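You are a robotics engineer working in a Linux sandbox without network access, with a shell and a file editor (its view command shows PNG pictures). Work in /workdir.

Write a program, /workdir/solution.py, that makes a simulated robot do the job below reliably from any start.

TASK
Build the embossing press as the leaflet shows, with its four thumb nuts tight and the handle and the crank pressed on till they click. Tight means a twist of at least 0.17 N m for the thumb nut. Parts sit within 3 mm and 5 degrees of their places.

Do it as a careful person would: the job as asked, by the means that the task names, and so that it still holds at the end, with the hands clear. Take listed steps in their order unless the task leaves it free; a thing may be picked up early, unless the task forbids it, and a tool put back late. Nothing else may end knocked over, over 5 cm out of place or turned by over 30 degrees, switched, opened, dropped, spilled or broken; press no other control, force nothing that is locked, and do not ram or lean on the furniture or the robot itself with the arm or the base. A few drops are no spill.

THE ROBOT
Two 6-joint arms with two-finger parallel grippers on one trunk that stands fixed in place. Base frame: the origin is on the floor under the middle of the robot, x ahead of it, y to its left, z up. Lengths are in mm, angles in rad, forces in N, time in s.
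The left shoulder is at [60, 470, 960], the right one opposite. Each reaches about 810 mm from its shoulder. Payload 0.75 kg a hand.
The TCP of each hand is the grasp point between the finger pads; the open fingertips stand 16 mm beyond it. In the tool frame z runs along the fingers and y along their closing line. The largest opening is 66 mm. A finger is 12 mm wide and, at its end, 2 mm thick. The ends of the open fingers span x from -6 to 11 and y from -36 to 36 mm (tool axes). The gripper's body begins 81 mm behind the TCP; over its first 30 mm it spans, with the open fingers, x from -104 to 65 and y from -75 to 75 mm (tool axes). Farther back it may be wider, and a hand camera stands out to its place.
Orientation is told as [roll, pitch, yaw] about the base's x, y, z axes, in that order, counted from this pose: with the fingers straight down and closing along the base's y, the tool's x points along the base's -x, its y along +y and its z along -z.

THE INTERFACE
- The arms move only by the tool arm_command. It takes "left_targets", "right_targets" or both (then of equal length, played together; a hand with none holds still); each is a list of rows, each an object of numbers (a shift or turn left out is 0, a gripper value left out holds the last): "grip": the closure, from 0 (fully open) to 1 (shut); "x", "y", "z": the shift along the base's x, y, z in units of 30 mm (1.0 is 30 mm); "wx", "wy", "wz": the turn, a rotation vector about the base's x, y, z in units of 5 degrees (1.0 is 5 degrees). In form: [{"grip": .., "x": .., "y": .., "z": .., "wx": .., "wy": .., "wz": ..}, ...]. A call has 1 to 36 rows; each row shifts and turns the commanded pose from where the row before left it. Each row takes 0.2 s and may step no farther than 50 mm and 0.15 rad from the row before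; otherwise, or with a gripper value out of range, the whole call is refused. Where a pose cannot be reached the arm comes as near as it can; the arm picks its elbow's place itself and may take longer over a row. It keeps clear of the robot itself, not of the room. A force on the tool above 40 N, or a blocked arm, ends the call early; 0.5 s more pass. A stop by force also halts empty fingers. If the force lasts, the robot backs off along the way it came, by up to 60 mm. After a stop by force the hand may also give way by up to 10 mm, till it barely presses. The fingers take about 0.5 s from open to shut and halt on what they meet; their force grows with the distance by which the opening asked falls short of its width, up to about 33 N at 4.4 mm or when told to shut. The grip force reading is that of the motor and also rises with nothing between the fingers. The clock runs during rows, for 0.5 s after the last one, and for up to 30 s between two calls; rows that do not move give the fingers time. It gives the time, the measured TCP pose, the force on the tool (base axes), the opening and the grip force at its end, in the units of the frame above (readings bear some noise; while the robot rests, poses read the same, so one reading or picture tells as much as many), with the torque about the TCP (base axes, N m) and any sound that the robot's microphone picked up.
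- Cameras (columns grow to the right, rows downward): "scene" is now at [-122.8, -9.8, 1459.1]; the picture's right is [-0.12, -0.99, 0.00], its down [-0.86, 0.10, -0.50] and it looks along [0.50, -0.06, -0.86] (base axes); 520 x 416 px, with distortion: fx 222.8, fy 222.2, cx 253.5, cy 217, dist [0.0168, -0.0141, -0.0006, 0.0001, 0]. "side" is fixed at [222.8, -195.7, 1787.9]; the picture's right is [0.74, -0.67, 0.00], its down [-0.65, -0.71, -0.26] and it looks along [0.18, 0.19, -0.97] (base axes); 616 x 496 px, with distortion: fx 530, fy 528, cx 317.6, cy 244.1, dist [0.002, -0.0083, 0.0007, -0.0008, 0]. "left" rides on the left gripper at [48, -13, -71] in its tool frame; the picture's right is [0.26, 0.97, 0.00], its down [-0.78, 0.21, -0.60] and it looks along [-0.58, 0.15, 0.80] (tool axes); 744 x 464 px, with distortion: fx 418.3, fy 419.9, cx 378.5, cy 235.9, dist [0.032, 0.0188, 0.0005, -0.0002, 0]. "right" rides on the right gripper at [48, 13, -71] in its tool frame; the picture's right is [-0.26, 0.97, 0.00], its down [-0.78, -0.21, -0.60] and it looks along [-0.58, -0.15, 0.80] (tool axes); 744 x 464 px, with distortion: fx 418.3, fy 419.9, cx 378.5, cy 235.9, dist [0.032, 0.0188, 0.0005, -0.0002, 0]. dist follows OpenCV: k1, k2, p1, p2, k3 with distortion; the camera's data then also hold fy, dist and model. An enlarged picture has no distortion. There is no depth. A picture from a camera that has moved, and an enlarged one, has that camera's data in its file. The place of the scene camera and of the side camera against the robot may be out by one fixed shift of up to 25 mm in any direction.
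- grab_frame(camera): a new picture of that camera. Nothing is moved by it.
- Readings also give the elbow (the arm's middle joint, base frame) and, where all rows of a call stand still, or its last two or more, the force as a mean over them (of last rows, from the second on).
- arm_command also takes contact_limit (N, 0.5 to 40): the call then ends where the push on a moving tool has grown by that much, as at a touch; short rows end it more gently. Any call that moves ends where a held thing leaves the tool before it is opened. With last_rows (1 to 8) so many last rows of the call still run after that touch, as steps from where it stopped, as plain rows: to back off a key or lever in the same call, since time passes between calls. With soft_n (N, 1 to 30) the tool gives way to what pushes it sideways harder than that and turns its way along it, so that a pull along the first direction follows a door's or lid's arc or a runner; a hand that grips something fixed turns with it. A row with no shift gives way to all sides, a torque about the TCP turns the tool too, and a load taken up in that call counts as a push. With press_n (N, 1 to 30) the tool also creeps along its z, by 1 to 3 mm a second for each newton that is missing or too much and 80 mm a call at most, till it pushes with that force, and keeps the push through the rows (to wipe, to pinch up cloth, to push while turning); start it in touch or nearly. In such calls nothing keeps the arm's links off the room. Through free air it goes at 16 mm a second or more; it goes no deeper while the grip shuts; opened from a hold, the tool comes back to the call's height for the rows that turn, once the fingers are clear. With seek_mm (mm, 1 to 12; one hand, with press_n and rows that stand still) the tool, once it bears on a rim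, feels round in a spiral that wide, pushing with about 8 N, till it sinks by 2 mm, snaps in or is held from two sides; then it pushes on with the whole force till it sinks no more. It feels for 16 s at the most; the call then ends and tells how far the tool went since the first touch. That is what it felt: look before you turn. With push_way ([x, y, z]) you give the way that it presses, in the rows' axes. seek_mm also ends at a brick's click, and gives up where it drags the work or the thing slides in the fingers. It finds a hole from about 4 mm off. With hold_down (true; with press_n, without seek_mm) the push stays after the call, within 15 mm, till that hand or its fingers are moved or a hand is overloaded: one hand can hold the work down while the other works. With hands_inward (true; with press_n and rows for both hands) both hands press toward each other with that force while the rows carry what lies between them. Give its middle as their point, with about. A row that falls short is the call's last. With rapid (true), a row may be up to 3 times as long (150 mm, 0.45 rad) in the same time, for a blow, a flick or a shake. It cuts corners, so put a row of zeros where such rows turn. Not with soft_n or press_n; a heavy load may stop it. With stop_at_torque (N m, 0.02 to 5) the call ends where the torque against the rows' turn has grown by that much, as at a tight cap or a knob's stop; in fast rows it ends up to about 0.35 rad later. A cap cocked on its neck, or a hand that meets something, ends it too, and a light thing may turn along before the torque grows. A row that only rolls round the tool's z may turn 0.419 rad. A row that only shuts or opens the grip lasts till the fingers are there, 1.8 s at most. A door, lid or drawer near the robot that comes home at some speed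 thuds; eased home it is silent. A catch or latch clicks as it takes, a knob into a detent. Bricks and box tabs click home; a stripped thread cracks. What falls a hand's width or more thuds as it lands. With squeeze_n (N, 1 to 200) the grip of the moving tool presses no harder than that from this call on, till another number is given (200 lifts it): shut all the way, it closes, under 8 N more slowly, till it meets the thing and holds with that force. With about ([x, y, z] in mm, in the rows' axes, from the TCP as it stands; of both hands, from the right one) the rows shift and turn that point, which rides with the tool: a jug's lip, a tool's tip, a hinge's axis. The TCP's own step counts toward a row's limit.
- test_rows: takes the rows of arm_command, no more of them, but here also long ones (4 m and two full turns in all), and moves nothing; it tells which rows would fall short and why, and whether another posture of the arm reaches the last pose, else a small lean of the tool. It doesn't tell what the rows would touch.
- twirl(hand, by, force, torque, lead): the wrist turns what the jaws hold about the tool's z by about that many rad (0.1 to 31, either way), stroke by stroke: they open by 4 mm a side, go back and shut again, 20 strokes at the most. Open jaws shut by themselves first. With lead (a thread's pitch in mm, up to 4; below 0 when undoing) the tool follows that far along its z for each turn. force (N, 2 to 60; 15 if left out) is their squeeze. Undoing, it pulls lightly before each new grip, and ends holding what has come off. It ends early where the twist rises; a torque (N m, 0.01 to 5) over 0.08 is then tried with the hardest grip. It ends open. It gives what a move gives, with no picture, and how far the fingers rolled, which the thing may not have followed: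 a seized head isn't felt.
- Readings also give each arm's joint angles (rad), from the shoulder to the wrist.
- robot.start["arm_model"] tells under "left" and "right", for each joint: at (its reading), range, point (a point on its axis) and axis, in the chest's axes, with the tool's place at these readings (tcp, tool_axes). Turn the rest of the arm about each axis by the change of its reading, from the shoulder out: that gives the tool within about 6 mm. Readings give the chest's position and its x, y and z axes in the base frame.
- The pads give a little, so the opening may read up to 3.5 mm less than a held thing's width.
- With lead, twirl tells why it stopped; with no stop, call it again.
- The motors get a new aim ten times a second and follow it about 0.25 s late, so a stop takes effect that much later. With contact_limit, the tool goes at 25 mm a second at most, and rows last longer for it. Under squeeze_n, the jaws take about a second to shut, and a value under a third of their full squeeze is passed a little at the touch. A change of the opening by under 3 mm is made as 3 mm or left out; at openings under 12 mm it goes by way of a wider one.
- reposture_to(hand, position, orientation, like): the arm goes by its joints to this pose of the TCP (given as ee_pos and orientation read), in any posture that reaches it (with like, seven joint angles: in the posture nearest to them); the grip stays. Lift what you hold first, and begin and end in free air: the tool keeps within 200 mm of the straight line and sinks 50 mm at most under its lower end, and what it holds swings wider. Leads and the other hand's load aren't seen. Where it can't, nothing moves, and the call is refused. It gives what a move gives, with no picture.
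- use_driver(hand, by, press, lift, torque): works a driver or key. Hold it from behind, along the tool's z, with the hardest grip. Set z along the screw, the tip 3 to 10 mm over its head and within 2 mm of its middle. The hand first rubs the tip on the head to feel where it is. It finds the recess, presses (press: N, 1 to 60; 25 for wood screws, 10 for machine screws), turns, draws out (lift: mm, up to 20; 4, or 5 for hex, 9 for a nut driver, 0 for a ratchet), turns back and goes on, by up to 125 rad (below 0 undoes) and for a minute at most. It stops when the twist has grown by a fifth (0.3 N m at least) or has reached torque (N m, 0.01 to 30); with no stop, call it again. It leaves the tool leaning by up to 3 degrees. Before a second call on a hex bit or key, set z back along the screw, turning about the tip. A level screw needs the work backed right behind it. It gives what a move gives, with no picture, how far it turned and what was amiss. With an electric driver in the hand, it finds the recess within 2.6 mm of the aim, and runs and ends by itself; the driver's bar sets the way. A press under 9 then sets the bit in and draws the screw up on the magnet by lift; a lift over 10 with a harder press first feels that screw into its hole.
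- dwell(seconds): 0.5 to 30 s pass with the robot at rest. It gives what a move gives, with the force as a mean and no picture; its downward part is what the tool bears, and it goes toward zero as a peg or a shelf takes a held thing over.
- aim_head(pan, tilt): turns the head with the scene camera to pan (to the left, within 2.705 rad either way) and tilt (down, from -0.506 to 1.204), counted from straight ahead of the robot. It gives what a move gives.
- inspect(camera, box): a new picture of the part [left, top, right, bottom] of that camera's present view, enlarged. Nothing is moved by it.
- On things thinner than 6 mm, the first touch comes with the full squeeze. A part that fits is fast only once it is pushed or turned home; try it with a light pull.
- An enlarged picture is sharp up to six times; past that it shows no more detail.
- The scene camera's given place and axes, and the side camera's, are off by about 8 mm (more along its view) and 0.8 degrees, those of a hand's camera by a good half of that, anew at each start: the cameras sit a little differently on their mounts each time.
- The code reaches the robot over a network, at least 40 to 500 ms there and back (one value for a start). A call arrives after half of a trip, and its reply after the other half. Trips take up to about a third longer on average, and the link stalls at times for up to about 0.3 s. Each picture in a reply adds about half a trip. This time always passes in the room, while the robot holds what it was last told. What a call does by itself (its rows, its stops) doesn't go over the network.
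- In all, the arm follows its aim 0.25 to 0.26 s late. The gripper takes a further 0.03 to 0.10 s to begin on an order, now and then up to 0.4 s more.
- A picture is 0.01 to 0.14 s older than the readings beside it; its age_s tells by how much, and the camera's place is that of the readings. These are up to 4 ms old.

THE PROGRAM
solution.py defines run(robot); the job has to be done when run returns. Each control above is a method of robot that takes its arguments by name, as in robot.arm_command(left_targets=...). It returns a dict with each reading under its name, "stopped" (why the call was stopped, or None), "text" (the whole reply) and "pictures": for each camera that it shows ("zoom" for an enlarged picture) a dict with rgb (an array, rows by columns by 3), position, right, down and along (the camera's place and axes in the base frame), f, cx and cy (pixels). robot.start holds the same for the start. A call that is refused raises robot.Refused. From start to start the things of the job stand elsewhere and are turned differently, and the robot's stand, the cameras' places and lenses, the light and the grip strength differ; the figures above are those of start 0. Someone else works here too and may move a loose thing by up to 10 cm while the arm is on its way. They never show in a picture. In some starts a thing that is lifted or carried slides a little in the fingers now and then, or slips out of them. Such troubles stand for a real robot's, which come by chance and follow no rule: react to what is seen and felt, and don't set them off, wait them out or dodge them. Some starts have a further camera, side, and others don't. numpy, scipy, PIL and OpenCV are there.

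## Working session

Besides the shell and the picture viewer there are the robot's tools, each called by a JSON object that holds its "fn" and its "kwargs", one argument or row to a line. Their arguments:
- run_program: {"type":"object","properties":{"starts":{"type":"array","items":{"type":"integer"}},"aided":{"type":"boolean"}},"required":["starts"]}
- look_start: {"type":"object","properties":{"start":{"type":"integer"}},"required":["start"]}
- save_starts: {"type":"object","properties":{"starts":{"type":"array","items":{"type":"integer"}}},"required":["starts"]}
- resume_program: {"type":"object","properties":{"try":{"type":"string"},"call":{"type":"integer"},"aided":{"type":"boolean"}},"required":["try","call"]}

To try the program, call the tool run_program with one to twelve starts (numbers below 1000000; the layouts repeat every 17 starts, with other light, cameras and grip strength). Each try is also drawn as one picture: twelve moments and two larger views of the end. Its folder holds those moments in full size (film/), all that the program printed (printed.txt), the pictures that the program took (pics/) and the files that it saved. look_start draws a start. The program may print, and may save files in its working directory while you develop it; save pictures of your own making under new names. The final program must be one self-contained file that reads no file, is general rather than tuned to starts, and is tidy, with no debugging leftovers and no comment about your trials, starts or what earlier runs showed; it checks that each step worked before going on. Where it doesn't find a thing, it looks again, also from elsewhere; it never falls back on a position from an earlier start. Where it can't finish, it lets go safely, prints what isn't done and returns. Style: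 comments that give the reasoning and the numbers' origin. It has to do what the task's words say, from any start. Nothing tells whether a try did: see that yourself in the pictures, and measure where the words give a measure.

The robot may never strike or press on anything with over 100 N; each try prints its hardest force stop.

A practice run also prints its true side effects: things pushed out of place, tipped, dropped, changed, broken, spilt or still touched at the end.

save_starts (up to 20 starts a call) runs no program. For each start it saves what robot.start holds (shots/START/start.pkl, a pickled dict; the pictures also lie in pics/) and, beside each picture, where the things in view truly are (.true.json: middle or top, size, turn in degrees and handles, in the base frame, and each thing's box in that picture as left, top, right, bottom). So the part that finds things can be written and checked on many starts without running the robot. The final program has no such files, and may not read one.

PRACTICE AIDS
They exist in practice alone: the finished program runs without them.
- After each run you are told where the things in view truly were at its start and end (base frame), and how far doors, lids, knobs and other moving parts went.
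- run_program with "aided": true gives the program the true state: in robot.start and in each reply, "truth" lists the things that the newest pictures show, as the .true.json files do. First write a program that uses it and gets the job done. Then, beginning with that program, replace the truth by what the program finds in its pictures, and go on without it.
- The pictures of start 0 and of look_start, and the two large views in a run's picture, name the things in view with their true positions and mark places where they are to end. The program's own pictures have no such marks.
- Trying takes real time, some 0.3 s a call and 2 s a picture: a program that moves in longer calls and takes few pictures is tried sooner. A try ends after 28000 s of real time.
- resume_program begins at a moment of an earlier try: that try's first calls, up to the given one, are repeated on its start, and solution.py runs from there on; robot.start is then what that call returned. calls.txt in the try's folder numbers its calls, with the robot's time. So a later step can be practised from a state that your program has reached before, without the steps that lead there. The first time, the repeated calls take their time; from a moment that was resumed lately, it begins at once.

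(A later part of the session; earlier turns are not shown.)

```bash
cd /workdir && ls -la . src dev && wc -l src/*.py
```

```text
.:
total 160
drwxr-xr-x  9 agent agent   4096 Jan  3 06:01 .
drwxr-xr-x 22 root  root    4096 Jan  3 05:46 ..
drwxr-xr-x  2 agent agent   4096 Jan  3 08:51 dev
drwxr-xr-x  2 agent agent   4096 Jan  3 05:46 pics
drwxr-xr-x 59 agent agent   4096 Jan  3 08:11 runs
drwxr-xr-x 22 agent agent   4096 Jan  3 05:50 shots
-rw-r--r--  1 agent agent 117385 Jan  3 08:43 solution.py
drwxr-xr-x  2 agent agent   4096 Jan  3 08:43 src
drwxr-xr-x  3 agent agent   4096 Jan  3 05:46 start0
drwxr-xr-x  2 agent agent   4096 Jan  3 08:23 v

dev:
total 164
drwxr-xr-x 2 agent agent  4096 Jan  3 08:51 .
drwxr-xr-x 9 agent agent  4096 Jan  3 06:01 ..
-rw-r--r-- 1 agent agent   431 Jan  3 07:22 build.py
-rw-r--r-- 1 agent agent  1284 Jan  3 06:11 cal1.py
-rw-r--r-- 1 agent agent  1717 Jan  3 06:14 cal2.py
-rw-r--r-- 1 agent agent   440 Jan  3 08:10 ch5.pkl
-rw-r--r-- 1 agent agent  5298 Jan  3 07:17 dims.py
-rw-r--r-- 1 agent agent  2304 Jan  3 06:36 exp0.py
-rw-r--r-- 1 agent agent  6896 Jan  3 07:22 exp1.py
-rw-r--r-- 1 agent agent  1020 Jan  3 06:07 fing.py
-rw-r--r-- 1 agent agent  3575 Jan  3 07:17 hooks.py
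-rw-r--r-- 1 agent agent  2073 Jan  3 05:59 kin.py
-rw-r--r-- 1 agent agent 70058 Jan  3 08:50 layouts.pkl
-rwxr-xr-x 1 agent agent   287 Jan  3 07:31 lg.sh
-rw-r--r-- 1 agent agent  2015 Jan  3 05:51 lib0.py
-rw-r--r-- 1 agent agent   752 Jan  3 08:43 mklayouts.py
-rw-r--r-- 1 agent agent  4203 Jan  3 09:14 mock.py
-rwxr-xr-x 1 agent agent   699 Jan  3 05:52 mont.py
-rw-r--r-- 1 agent agent   265 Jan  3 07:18 off.py
-rw-r--r-- 1 agent agent     0 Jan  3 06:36 state.pkl
-rw-r--r-- 1 agent agent  2566 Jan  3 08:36 tsurvey.py
-rw-r--r-- 1 agent agent  1087 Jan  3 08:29 vis.py

src:
total 148
drwxr-xr-x 2 agent agent  4096 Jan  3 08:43 .
drwxr-xr-x 9 agent agent  4096 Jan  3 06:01 ..
-rw-r--r-- 1 agent agent  8683 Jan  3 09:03 a_geom.py
-rw-r--r-- 1 agent agent  7093 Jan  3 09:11 b_shapes.py
-rw-r--r-- 1 agent agent 18268 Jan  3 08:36 c_vision.py
-rw-r--r-- 1 agent agent  3643 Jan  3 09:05 d_chain.py
-rw-r--r-- 1 agent agent  3842 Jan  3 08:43 e_belief.py
-rw-r--r-- 1 agent agent  9185 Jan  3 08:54 f_arm.py
-rw-r--r-- 1 agent agent  4397 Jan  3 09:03 g_sight.py
-rw-r--r-- 1 agent agent  7540 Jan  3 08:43 h_survey.py
-rw-r--r-- 1 agent agent 14855 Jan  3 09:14 i_plan.py
-rw-r--r-- 1 agent agent 15914 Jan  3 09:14 j_hands.py
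-rw-r--r-- 1 agent agent  7451 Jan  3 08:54 k_base.py
-rw-r--r-- 1 agent agent  8606 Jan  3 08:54 l_fit.py
-rw-r--r-- 1 agent agent 10968 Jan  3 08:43 m_job.py
   231 src/a_geom.py
   133 src/b_shapes.py
   321 src/c_vision.py
    70 src/d_chain.py
   106 src/e_belief.py
   178 src/f_arm.py
    87 src/g_sight.py
   129 src/h_survey.py
   289 src/i_plan.py
   280 src/j_hands.py
   130 src/k_base.py
   174 src/l_fit.py
   202 src/m_job.py
  2330 total
```

```bash
cd /workdir && cat src/a_geom.py src/b_shapes.py
```

```text
import functools
import itertools
from contextlib import suppress

import cv2
import numpy as np
from scipy.spatial import ConvexHull
from scipy.spatial.transform import Rotation

# ----------------------------------------------------------------------------------------------
# Poses: 4 x 4 matrices in mm. A "step" is a shift and a rotation vector, both in the outer axes,
# the turn being about the pose's own origin.
# ----------------------------------------------------------------------------------------------

X, Y, Z = np.eye(3)
DEG = np.pi / 180


def rot(vector):
    return cv2.Rodrigues(np.asarray(vector, float))[0]


def rotvec(matrix):
    return Rotation.from_matrix(matrix[:3, :3]).as_rotvec()


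def norm(v):
    return np.sqrt((np.asarray(v, float) ** 2).sum(-1))


def unit(v):
    return np.asarray(v, float) / np.maximum(norm(v), 1e-9)[..., None]


def wrap(angle, period=2 * np.pi):
    return (angle + period / 2) % period - period / 2


def pose(position=(0, 0, 0), axes=None):
    T = np.eye(4)
    T[:3, 3] = position
    if axes is not None:
        T[:3, :3] = axes
    return T


def flat_pose(x, y, z, yaw=0.0):
    return pose((x, y, z), rot(Z * yaw))


def turn(vector):
    return pose(axes=rot(vector))


def yaw_of(T):
    return np.arctan2(T[1, 0], T[0, 0])


def inv(T):
    return pose(-T[:3, :3].T @ T[:3, 3], T[:3, :3].T)


def apply(T, points):
    return np.asarray(points, float) @ T[:3, :3].T + T[:3, 3]


def shifted(T, shift):
    return pose(T[:3, 3] + shift, T[:3, :3])


def stepped(T, step):
    return pose(T[:3, 3] + step[:3], rot(step[3:]) @ T[:3, :3])


def step_between(A, B):
    return np.r_[B[:3, 3] - A[:3, 3], rotvec(B[:3, :3] @ A[:3, :3].T)]


def skew(v):
    return np.array([[0, -v[2], v[1]], [v[2], 0, -v[0]], [-v[1], v[0], 0]])


def spread(xy, z, tilt, yaw):
    """Covariance of a step from standard deviations in mm and degrees."""
    return np.diag(np.array([xy, xy, z, tilt * DEG, tilt * DEG, yaw * DEG]) ** 2)


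def in_axes(R, cov):
    """The covariance of a step, after its axes have been turned by R."""
    both = np.kron(np.eye(2), R[:3, :3])
    return both @ cov @ both.T


# ----------------------------------------------------------------------------------------------
# Shapes: unions of convex solids, which give edges to look for, hide edges, and collide.
# ----------------------------------------------------------------------------------------------

class Solid:
    """A convex solid: bounding planes (outward normal, offset), and samples of its edges.

    An edge sample is [point, tangent, normal 1, normal 2, radius]. The point lies on the axis of
    the edge's rounding, so the side of a rod is just an edge with no faces and a large radius.
    """

    def __init__(self, planes, edges, corners, colour):
        self.planes = np.asarray(planes, float)
        self.edges = np.asarray(edges, float).reshape(-1, 13)
        self.corners = np.asarray(corners, float)
        self.colour = colour
        self.middle = self.corners.mean(0)
        self.reach = norm(self.corners - self.middle).max()

    def moved(self, T):
        R = T[:3, :3]
        normals = self.planes[:, :3] @ R.T
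        edges = self.edges.copy()
        edges[:, :12] = (edges[:, :12].reshape(-1, 3) @ R.T).reshape(-1, 12)
        edges[:, :3] += T[:3, 3]
        return Solid(np.c_[normals, self.planes[:, 3] + normals @ T[:3, 3]], edges,
                     apply(T, self.corners), self.colour)


def line_samples(a, b, n1, n2, radius, pitch):
    count = max(1, int(round(norm(b - a) / pitch)))
    return [np.r_[a + (b - a) * (i + 0.5) / count, unit(b - a), n1, n2, radius] for i in range(count)]


def ring_samples(centre, axis, radius, is_hole, pitch):
    """The rim of a rod or of a hole in a face whose normal is axis. A hole shows only with its face."""
    u = np.roll(axis, 1)
    v = np.cross(axis, u)
    count = max(12, int(2 * np.pi * radius / pitch))
    spokes = [u * np.cos(a) + v * np.sin(a) for a in (np.arange(count) + 0.5) * 2 * np.pi / count]
    return [np.r_[centre + radius * s, np.cross(axis, s), axis, axis if is_hole else s, 0] for s in spokes]


def box(xs, ys, zs, colour, rounding=0.2, holes=(), pitch=2.0):
    """A box with rounded edges; holes are (x, y, radius) and go through it along z."""
    lo, hi = np.sort(np.array([xs, ys, zs], float), axis=1).T
    ends = np.array([lo + rounding, hi - rounding])
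    edges = []
    for along, i, j in itertools.product(range(3), (0, 1), (0, 1)):
        first, second = (along + 1) % 3, (along + 2) % 3
        a, b = ends.copy()
        a[first] = b[first] = ends[i, first]
        a[second] = b[second] = ends[j, second]
        edges += line_samples(a, b, np.eye(3)[first] * (2 * i - 1), np.eye(3)[second] * (2 * j - 1), rounding, pitch)
    for x, y, radius in holes:
        edges += ring_samples(np.array([x, y, hi[2]]), Z, radius, True, 1.2)
        edges += ring_samples(np.array([x, y, lo[2]]), -Z, radius, True, 1.2)
    planes = np.r_[np.c_[np.eye(3), hi], np.c_[-np.eye(3), -lo]]
    return Solid(planes, edges, list(itertools.product(*zip(lo, hi))), colour)


def rod(axis, through, span, radius, colour, bevel=(0, 0), bore=0, pitch=2.0):
    """A round rod along one of the part's axes; its two ends may be bevelled, and it may be bored."""
    ends = [np.asarray(through, float) + axis * s for s in span]
    edges = []
    for end, way, cut in zip(ends, (-axis, axis), bevel):
        edges += ring_samples(end, way, radius - cut, False, 0.75 * pitch)
        if bore:
            edges += ring_samples(end, way, bore, True, 1.2)
    a, b = ends[0] + axis * bevel[0], ends[1] - axis * bevel[1]
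    none = np.zeros(3)
    edges += line_samples(a, b, none, none, radius, pitch) + line_samples(b, a, none, none, radius, pitch)
    u = np.roll(axis, 1)
    spokes = [u * np.cos(k * np.pi / 6) + np.cross(axis, u) * np.sin(k * np.pi / 6) for k in range(12)]
    planes = [np.r_[s, s @ ends[0] + radius] for s in spokes]
    planes += [np.r_[-axis, -axis @ ends[0]], np.r_[axis, axis @ ends[1]]]
    return Solid(planes, edges, [end + radius * s for end in ends for s in spokes], colour)


def hull(corners, colour, pitch=1.5):
    corners = np.asarray(corners, float)
    faces = ConvexHull(corners)
    edges = []
    for i, neighbours in enumerate(faces.neighbors):
        for j in neighbours[neighbours > i]:
            n1, n2 = faces.equations[i, :3], faces.equations[j, :3]
            if n1 @ n2 < 0.97:
                a, b = corners[np.intersect1d(faces.simplices[i], faces.simplices[j])]
                edges += line_samples(a, b, n1, n2, 0, pitch)
    return Solid(np.unique(faces.equations.round(5), axis=0) * [1, 1, 1, -1], edges, corners, colour)


def depth_in(solids, points):
    """How deep each point lies in the union; outside it is minus the distance, underrated at corners."""
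    depth = np.full(len(points), -1e3)
    for solid in solids:
        depth = np.maximum(depth, (solid.planes[:, 3] - points @ solid.planes[:, :3].T).min(1))
    return depth


def hidden(solids, points, eye, owners=None, margin=-0.15):
    """Which points have a solid between them and the eye. A point's own solid doesn't count."""
    result = np.zeros(len(points), bool)
    rays = eye - points
    lengths = norm(rays)
    rays = rays / lengths[:, None]
    for index, solid in enumerate(solids):
        offset = solid.middle - points
        nearest = np.clip((offset * rays).sum(1), 0, lengths)
        near = (norm(offset - nearest[:, None] * rays) < solid.reach + margin) & ~result
        if owners is not None:
            near &= owners != index
        if not near.any():
            continue
        room = solid.planes[:, 3] + margin - points[near] @ solid.planes[:, :3].T
        rate = rays[near] @ solid.planes[:, :3].T
        rate[np.abs(rate) < 1e-9] = 1e-9
        meet = room / rate
        enter = np.maximum(np.where(rate < 0, meet, -1e9).max(1), 0.5)
        leave = np.minimum(np.where(rate > 0, meet, 1e9).min(1), lengths[near])
        result[near] = enter < leave
    return result


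def joined(*solids):
    """One part from several solids: edges that lie in a seam or inside it are dropped."""
    for solid in solids:
        e = solid.edges
        others = [s for s in solids if s is not solid]
        keep = np.ones(len(e), bool)
        for out, back in ((e[:, 6:9], e[:, 9:12]), (e[:, 9:12], e[:, 6:9])):
            keep &= depth_in(others, e[:, :3] + out * (e[:, 12:] + 0.4) + back * (e[:, 12:] - 0.4)) < 0
        solid.edges = e[keep | ((e[:, 6:9] == e[:, 9:12]).all(1))]
    return list(solids)


def placed(solids, T):
    return [solid.moved(T) for solid in solids]


# ----------------------------------------------------------------------------------------------
# The kit. Sizes (mm) were measured on the parts in enlarged pictures. Every part's own axes are
# those it has in the press: x along the rollers toward the crank, z up, the origin under its
# middle (rollers and crank: on the axis).
# ----------------------------------------------------------------------------------------------

SIDES = (-1, 1)
PAIRS = list(itertools.product(SIDES, SIDES))
ORIGIN = np.zeros(3)
STUD_X, STUD_Y, STUD_TOP = 66.0, 26.0, 110.0
PLATE_TOP, PIN_TOP = 16.0, 26.3
FEED_X, FEED_Y, GUARD_X, GUARD_Y = 36.0, 39.0, -88.2, 28.0
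FRAME_HEIGHT, SILL, BLOCK_HEIGHT, AXLE = 73.0, 6.0, 28.0, 22.3
TRAY_FLOOR = 6.0


def guide_lips(height, colour):
    return [box((a * 8.7, a * 11.6), (b * 12.5, b * 17), (0, height), colour, pitch=1.5) for a, b in PAIRS]


def roller(colour, radius, end):
    return [rod(X, ORIGIN, (-54, 54), radius, colour), rod(X, ORIGIN, (-80, -54), 5, "steel"),
            rod(X, ORIGIN, (54, end), 5, "steel"), rod(X, ORIGIN, (-88, -80), 15, "white")]


def tray(*holders):
    return joined(box((-155, 155), (-130, 130), (0, TRAY_FLOOR), "wood", pitch=5),
                  *[box((a * 151, a * 155), (-130, 130), (TRAY_FLOOR, 10), "wood", pitch=4) for a in SIDES],
                  *[box((-151, 151), (b * 126, b * 130), (TRAY_FLOOR, 10), "wood", pitch=4) for b in SIDES], *holders)


SHAPES = {
    "base": joined(
        box((-102, 84), (-62, 62), (2, PLATE_TOP), "teal", 2.0, pitch=3), box((-80, 60), (-40, 40), (0, 2), "teal", pitch=80),
        *[rod(Z, (a * STUD_X, b * STUD_Y, 0), (PLATE_TOP, STUD_TOP), 2.5, "steel", (0, 0.8), pitch=3)
          for a, b in PAIRS],
        *[rod(Z, (a * FEED_X, b * FEED_Y, 0), (PLATE_TOP, PIN_TOP), 2.3, "steel", (0, 0.8)) for a, b in PAIRS],
        *[rod(Z, (GUARD_X, b * GUARD_Y, 0), (PLATE_TOP, PIN_TOP), 2.3, "steel", (0, 0.8)) for b in SIDES]),
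    "frame": joined(
        *[box((-8, 8), (b * 13.2, b * 36), (0, FRAME_HEIGHT), "teal", 0.05, [(0, b * STUD_Y, 3.3)]) for b in SIDES],
        box((-8, 8), (-13.2, 13.2), (0, SILL), "teal", 0.05)),
    "block": joined(
        box((-11.6, 11.6), (-5.6, 5.6), (0, 17.3), "bronze", pitch=1.5),
        *[box((-11.6, 11.6), (b * 5.6, b * 12.5), (0, BLOCK_HEIGHT), "bronze", pitch=1.5) for b in SIDES],
        *guide_lips(BLOCK_HEIGHT, "bronze")),
    "pad": joined(box((-11.6, 11.6), (-12.5, 12.5), (0, 10), "black", pitch=1.5), *guide_lips(10, "black")),
    "steel roller": joined(*roller("steel", 13.5, 83), rod(X, ORIGIN, (83, 99), 4, "steel", (0, 1))),
    "brass roller": joined(*roller("brass", 13.2, 80)),
    "guard": joined(
        box((-8.5, -5.5), (-20.5, 20.5), (0, 76), "red", 0.6),
        box((-5.5, 8.5), (-20.5, 20.5), (74, 76), "red", 0.6),
        *[box((-5.5, 8.5), (b * 18.5, b * 20.5), (0, 74), "red", 0.6) for b in SIDES],
        *[rod(Z, (-0.5, b * GUARD_Y, 0), (0, 14), 7, "red", bore=3.3) for b in SIDES]),
    "feed plate": joined(
        box((-50, 50), (-22, 22), (31, 41), "white", 1.0),
        *[rod(Z, (a * FEED_X, 0, 0), (0, 31), 7, "white", bore=3.3) for a in SIDES]),
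    "bridge": joined(
        box((-52, 52), (-22, 22), (0, 8), "teal", holes=[(a * 30, 0, 3.4) for a in SIDES]),
        *[box((a * 52, a * 78), (-36, 36), (0, 8), "teal", holes=[(a * STUD_X, b * STUD_Y, 3.5) for b in SIDES])
          for a in SIDES]),
    "nut": joined(rod(Z, ORIGIN, (4, 14), 12.2, "yellow", bore=3.3, pitch=1.5), rod(Z, ORIGIN, (0, 4), 6, "yellow")),
    "handle": joined(
        box((-38.2, 38.2), (-7, 7), (21.3, 31), "black", 2.5),
        *[box((a * 22.2, a * 37.8), (-7, 7), (0, 23.3), "black", 1.2) for a in SIDES],
        *[rod(Z, (a * 30, 0, 0), (-6.5, 0), 2.8, "black", (0.3, 0)) for a in SIDES]),
    "crank": joined(
        rod(X, ORIGIN, (0, 14.2), 8, "black", bore=4.3),
        box((14.2, 20.2), (-7.8, 7.8), (-41, 8), "black", 2),
        rod(X, (0, 0, -33), (20.2, 44.2), 7.8, "red", (0, 1.5))),
    "tray": tray(),
    "small parts' tray": tray(*[box((x - 6, x + 6), (b * 3.5 - 93, b * 8.5 - 93), (TRAY_FLOOR, 13), "wood")
                                for x in (68, 128) for b in SIDES]),
    "leaflet": placed([box((0, 3), (-210, 210), (0, 310), "white", pitch=8)], turn(Y * 32 * DEG)),
    "table": [box((0, 700), (-400, 400), (-25, 0), "steel", pitch=8)],     # its origin is on the near edge
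}
KIT = {"frame": 2, "guard": 1, "bridge": 1, "feed plate": 2, "brass roller": 1, "steel roller": 1, "crank": 1,
       "block": 4, "nut": 4, "handle": 1, "pad": 2}       # tall and plain ones first, as they hide the others

# Which of a part's directions can be up when it lies by itself; the first are those in which it is laid out.
RESTS = {"frame": [Z, X, Y, -Z], "block": [Z, -Z, X, Y], "pad": [Z, X, Y], "nut": [Z, -Z, X],
         "crank": [Y, -Y, (0.92, 0, 0.4)], "guard": [Z, X, -X, (0, 0.98, 0.2), (0, -0.98, 0.2)],
         "feed plate": [Z, -Z, (0, 0.9, 0.42)], "handle": [Y, Z, -Z]}
# The turns after which a part is as before.
HALF_TURNS = [np.eye(4), turn(Z * np.pi)]
LIKE = {"tray": HALF_TURNS, "frame": HALF_TURNS, "block": HALF_TURNS, "pad": HALF_TURNS, "feed plate": HALF_TURNS,
        "bridge": HALF_TURNS, "handle": HALF_TURNS, "nut": [turn(Z * k * np.pi / 6) for k in range(12)]}


def corners_of(solids):
    return np.concatenate([s.corners for s in solids])


def middle_of(solids):
    corners = corners_of(solids)
    return (corners.min(0) + corners.max(0)) / 2


def resting(kind, up, place, yaw):
    """The pose of a part that lies with that direction up, its middle over the place."""
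    axis = np.cross(up, Z)
    R = rot(Z * yaw) @ rot((unit(axis) if axis.any() else X) * np.arccos(unit(up)[2]))
    corners = corners_of(SHAPES[kind]) @ R.T
    low, high = corners.min(0), corners.max(0)
    return pose(place - np.r_[(low + high)[:2] / 2, low[2]], R)


TIP = 16.0      # the fingertips stand this far beyond the TCP


def finger(side):
    """A shut finger in the tool's axes, as the hand camera shows it: a wedge, its knuckle and its foot."""
    wedge = [(-1.3, 0.1, TIP), (8.6, 0.1, TIP), (-1.3, 2.05, TIP), (8.6, 2.05, TIP),
             (-26.7, 7.1, -56.7), (23.5, 7.1, -56.4), (-26.7, 18.3, -56.7), (23.5, 32.4, -56.4)]
    knuckle = [(16.3 + 11.3 * np.cos(a), y, -50.5 + 11.3 * np.sin(a))
               for a in np.linspace(-0.9, 1.3, 6) for y in (6.7, 26.5)] + [(3, 6.7, -66), (3, 26.5, -66)]
    foot = box((-30, 28), (side * 7, side * 35), (-81, -58), "black")
    return [hull(np.array(corners) * (1, side, 1), "black") for corners in (wedge, knuckle)] + [foot]


FINGERS = {side: finger(side) for side in SIDES}


@functools.cache
def fingers(opening):
    return [s for side in SIDES for s in placed(FINGERS[side], pose(Y * side * opening / 2))]


# The rest of a hand: the fingers' rail, the housings on both sides, and the wrist.
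PALM = [box((-40, 40), (-75, 75), (-125, -81), "black"),
        box((-104, -30), (-26, 26), (-150, -70), "black"), box((25, 68), (-35, 35), (-115, -64), "black"),
        box((-45, 45), (-45, 45), (-235, -125), "black")]
```

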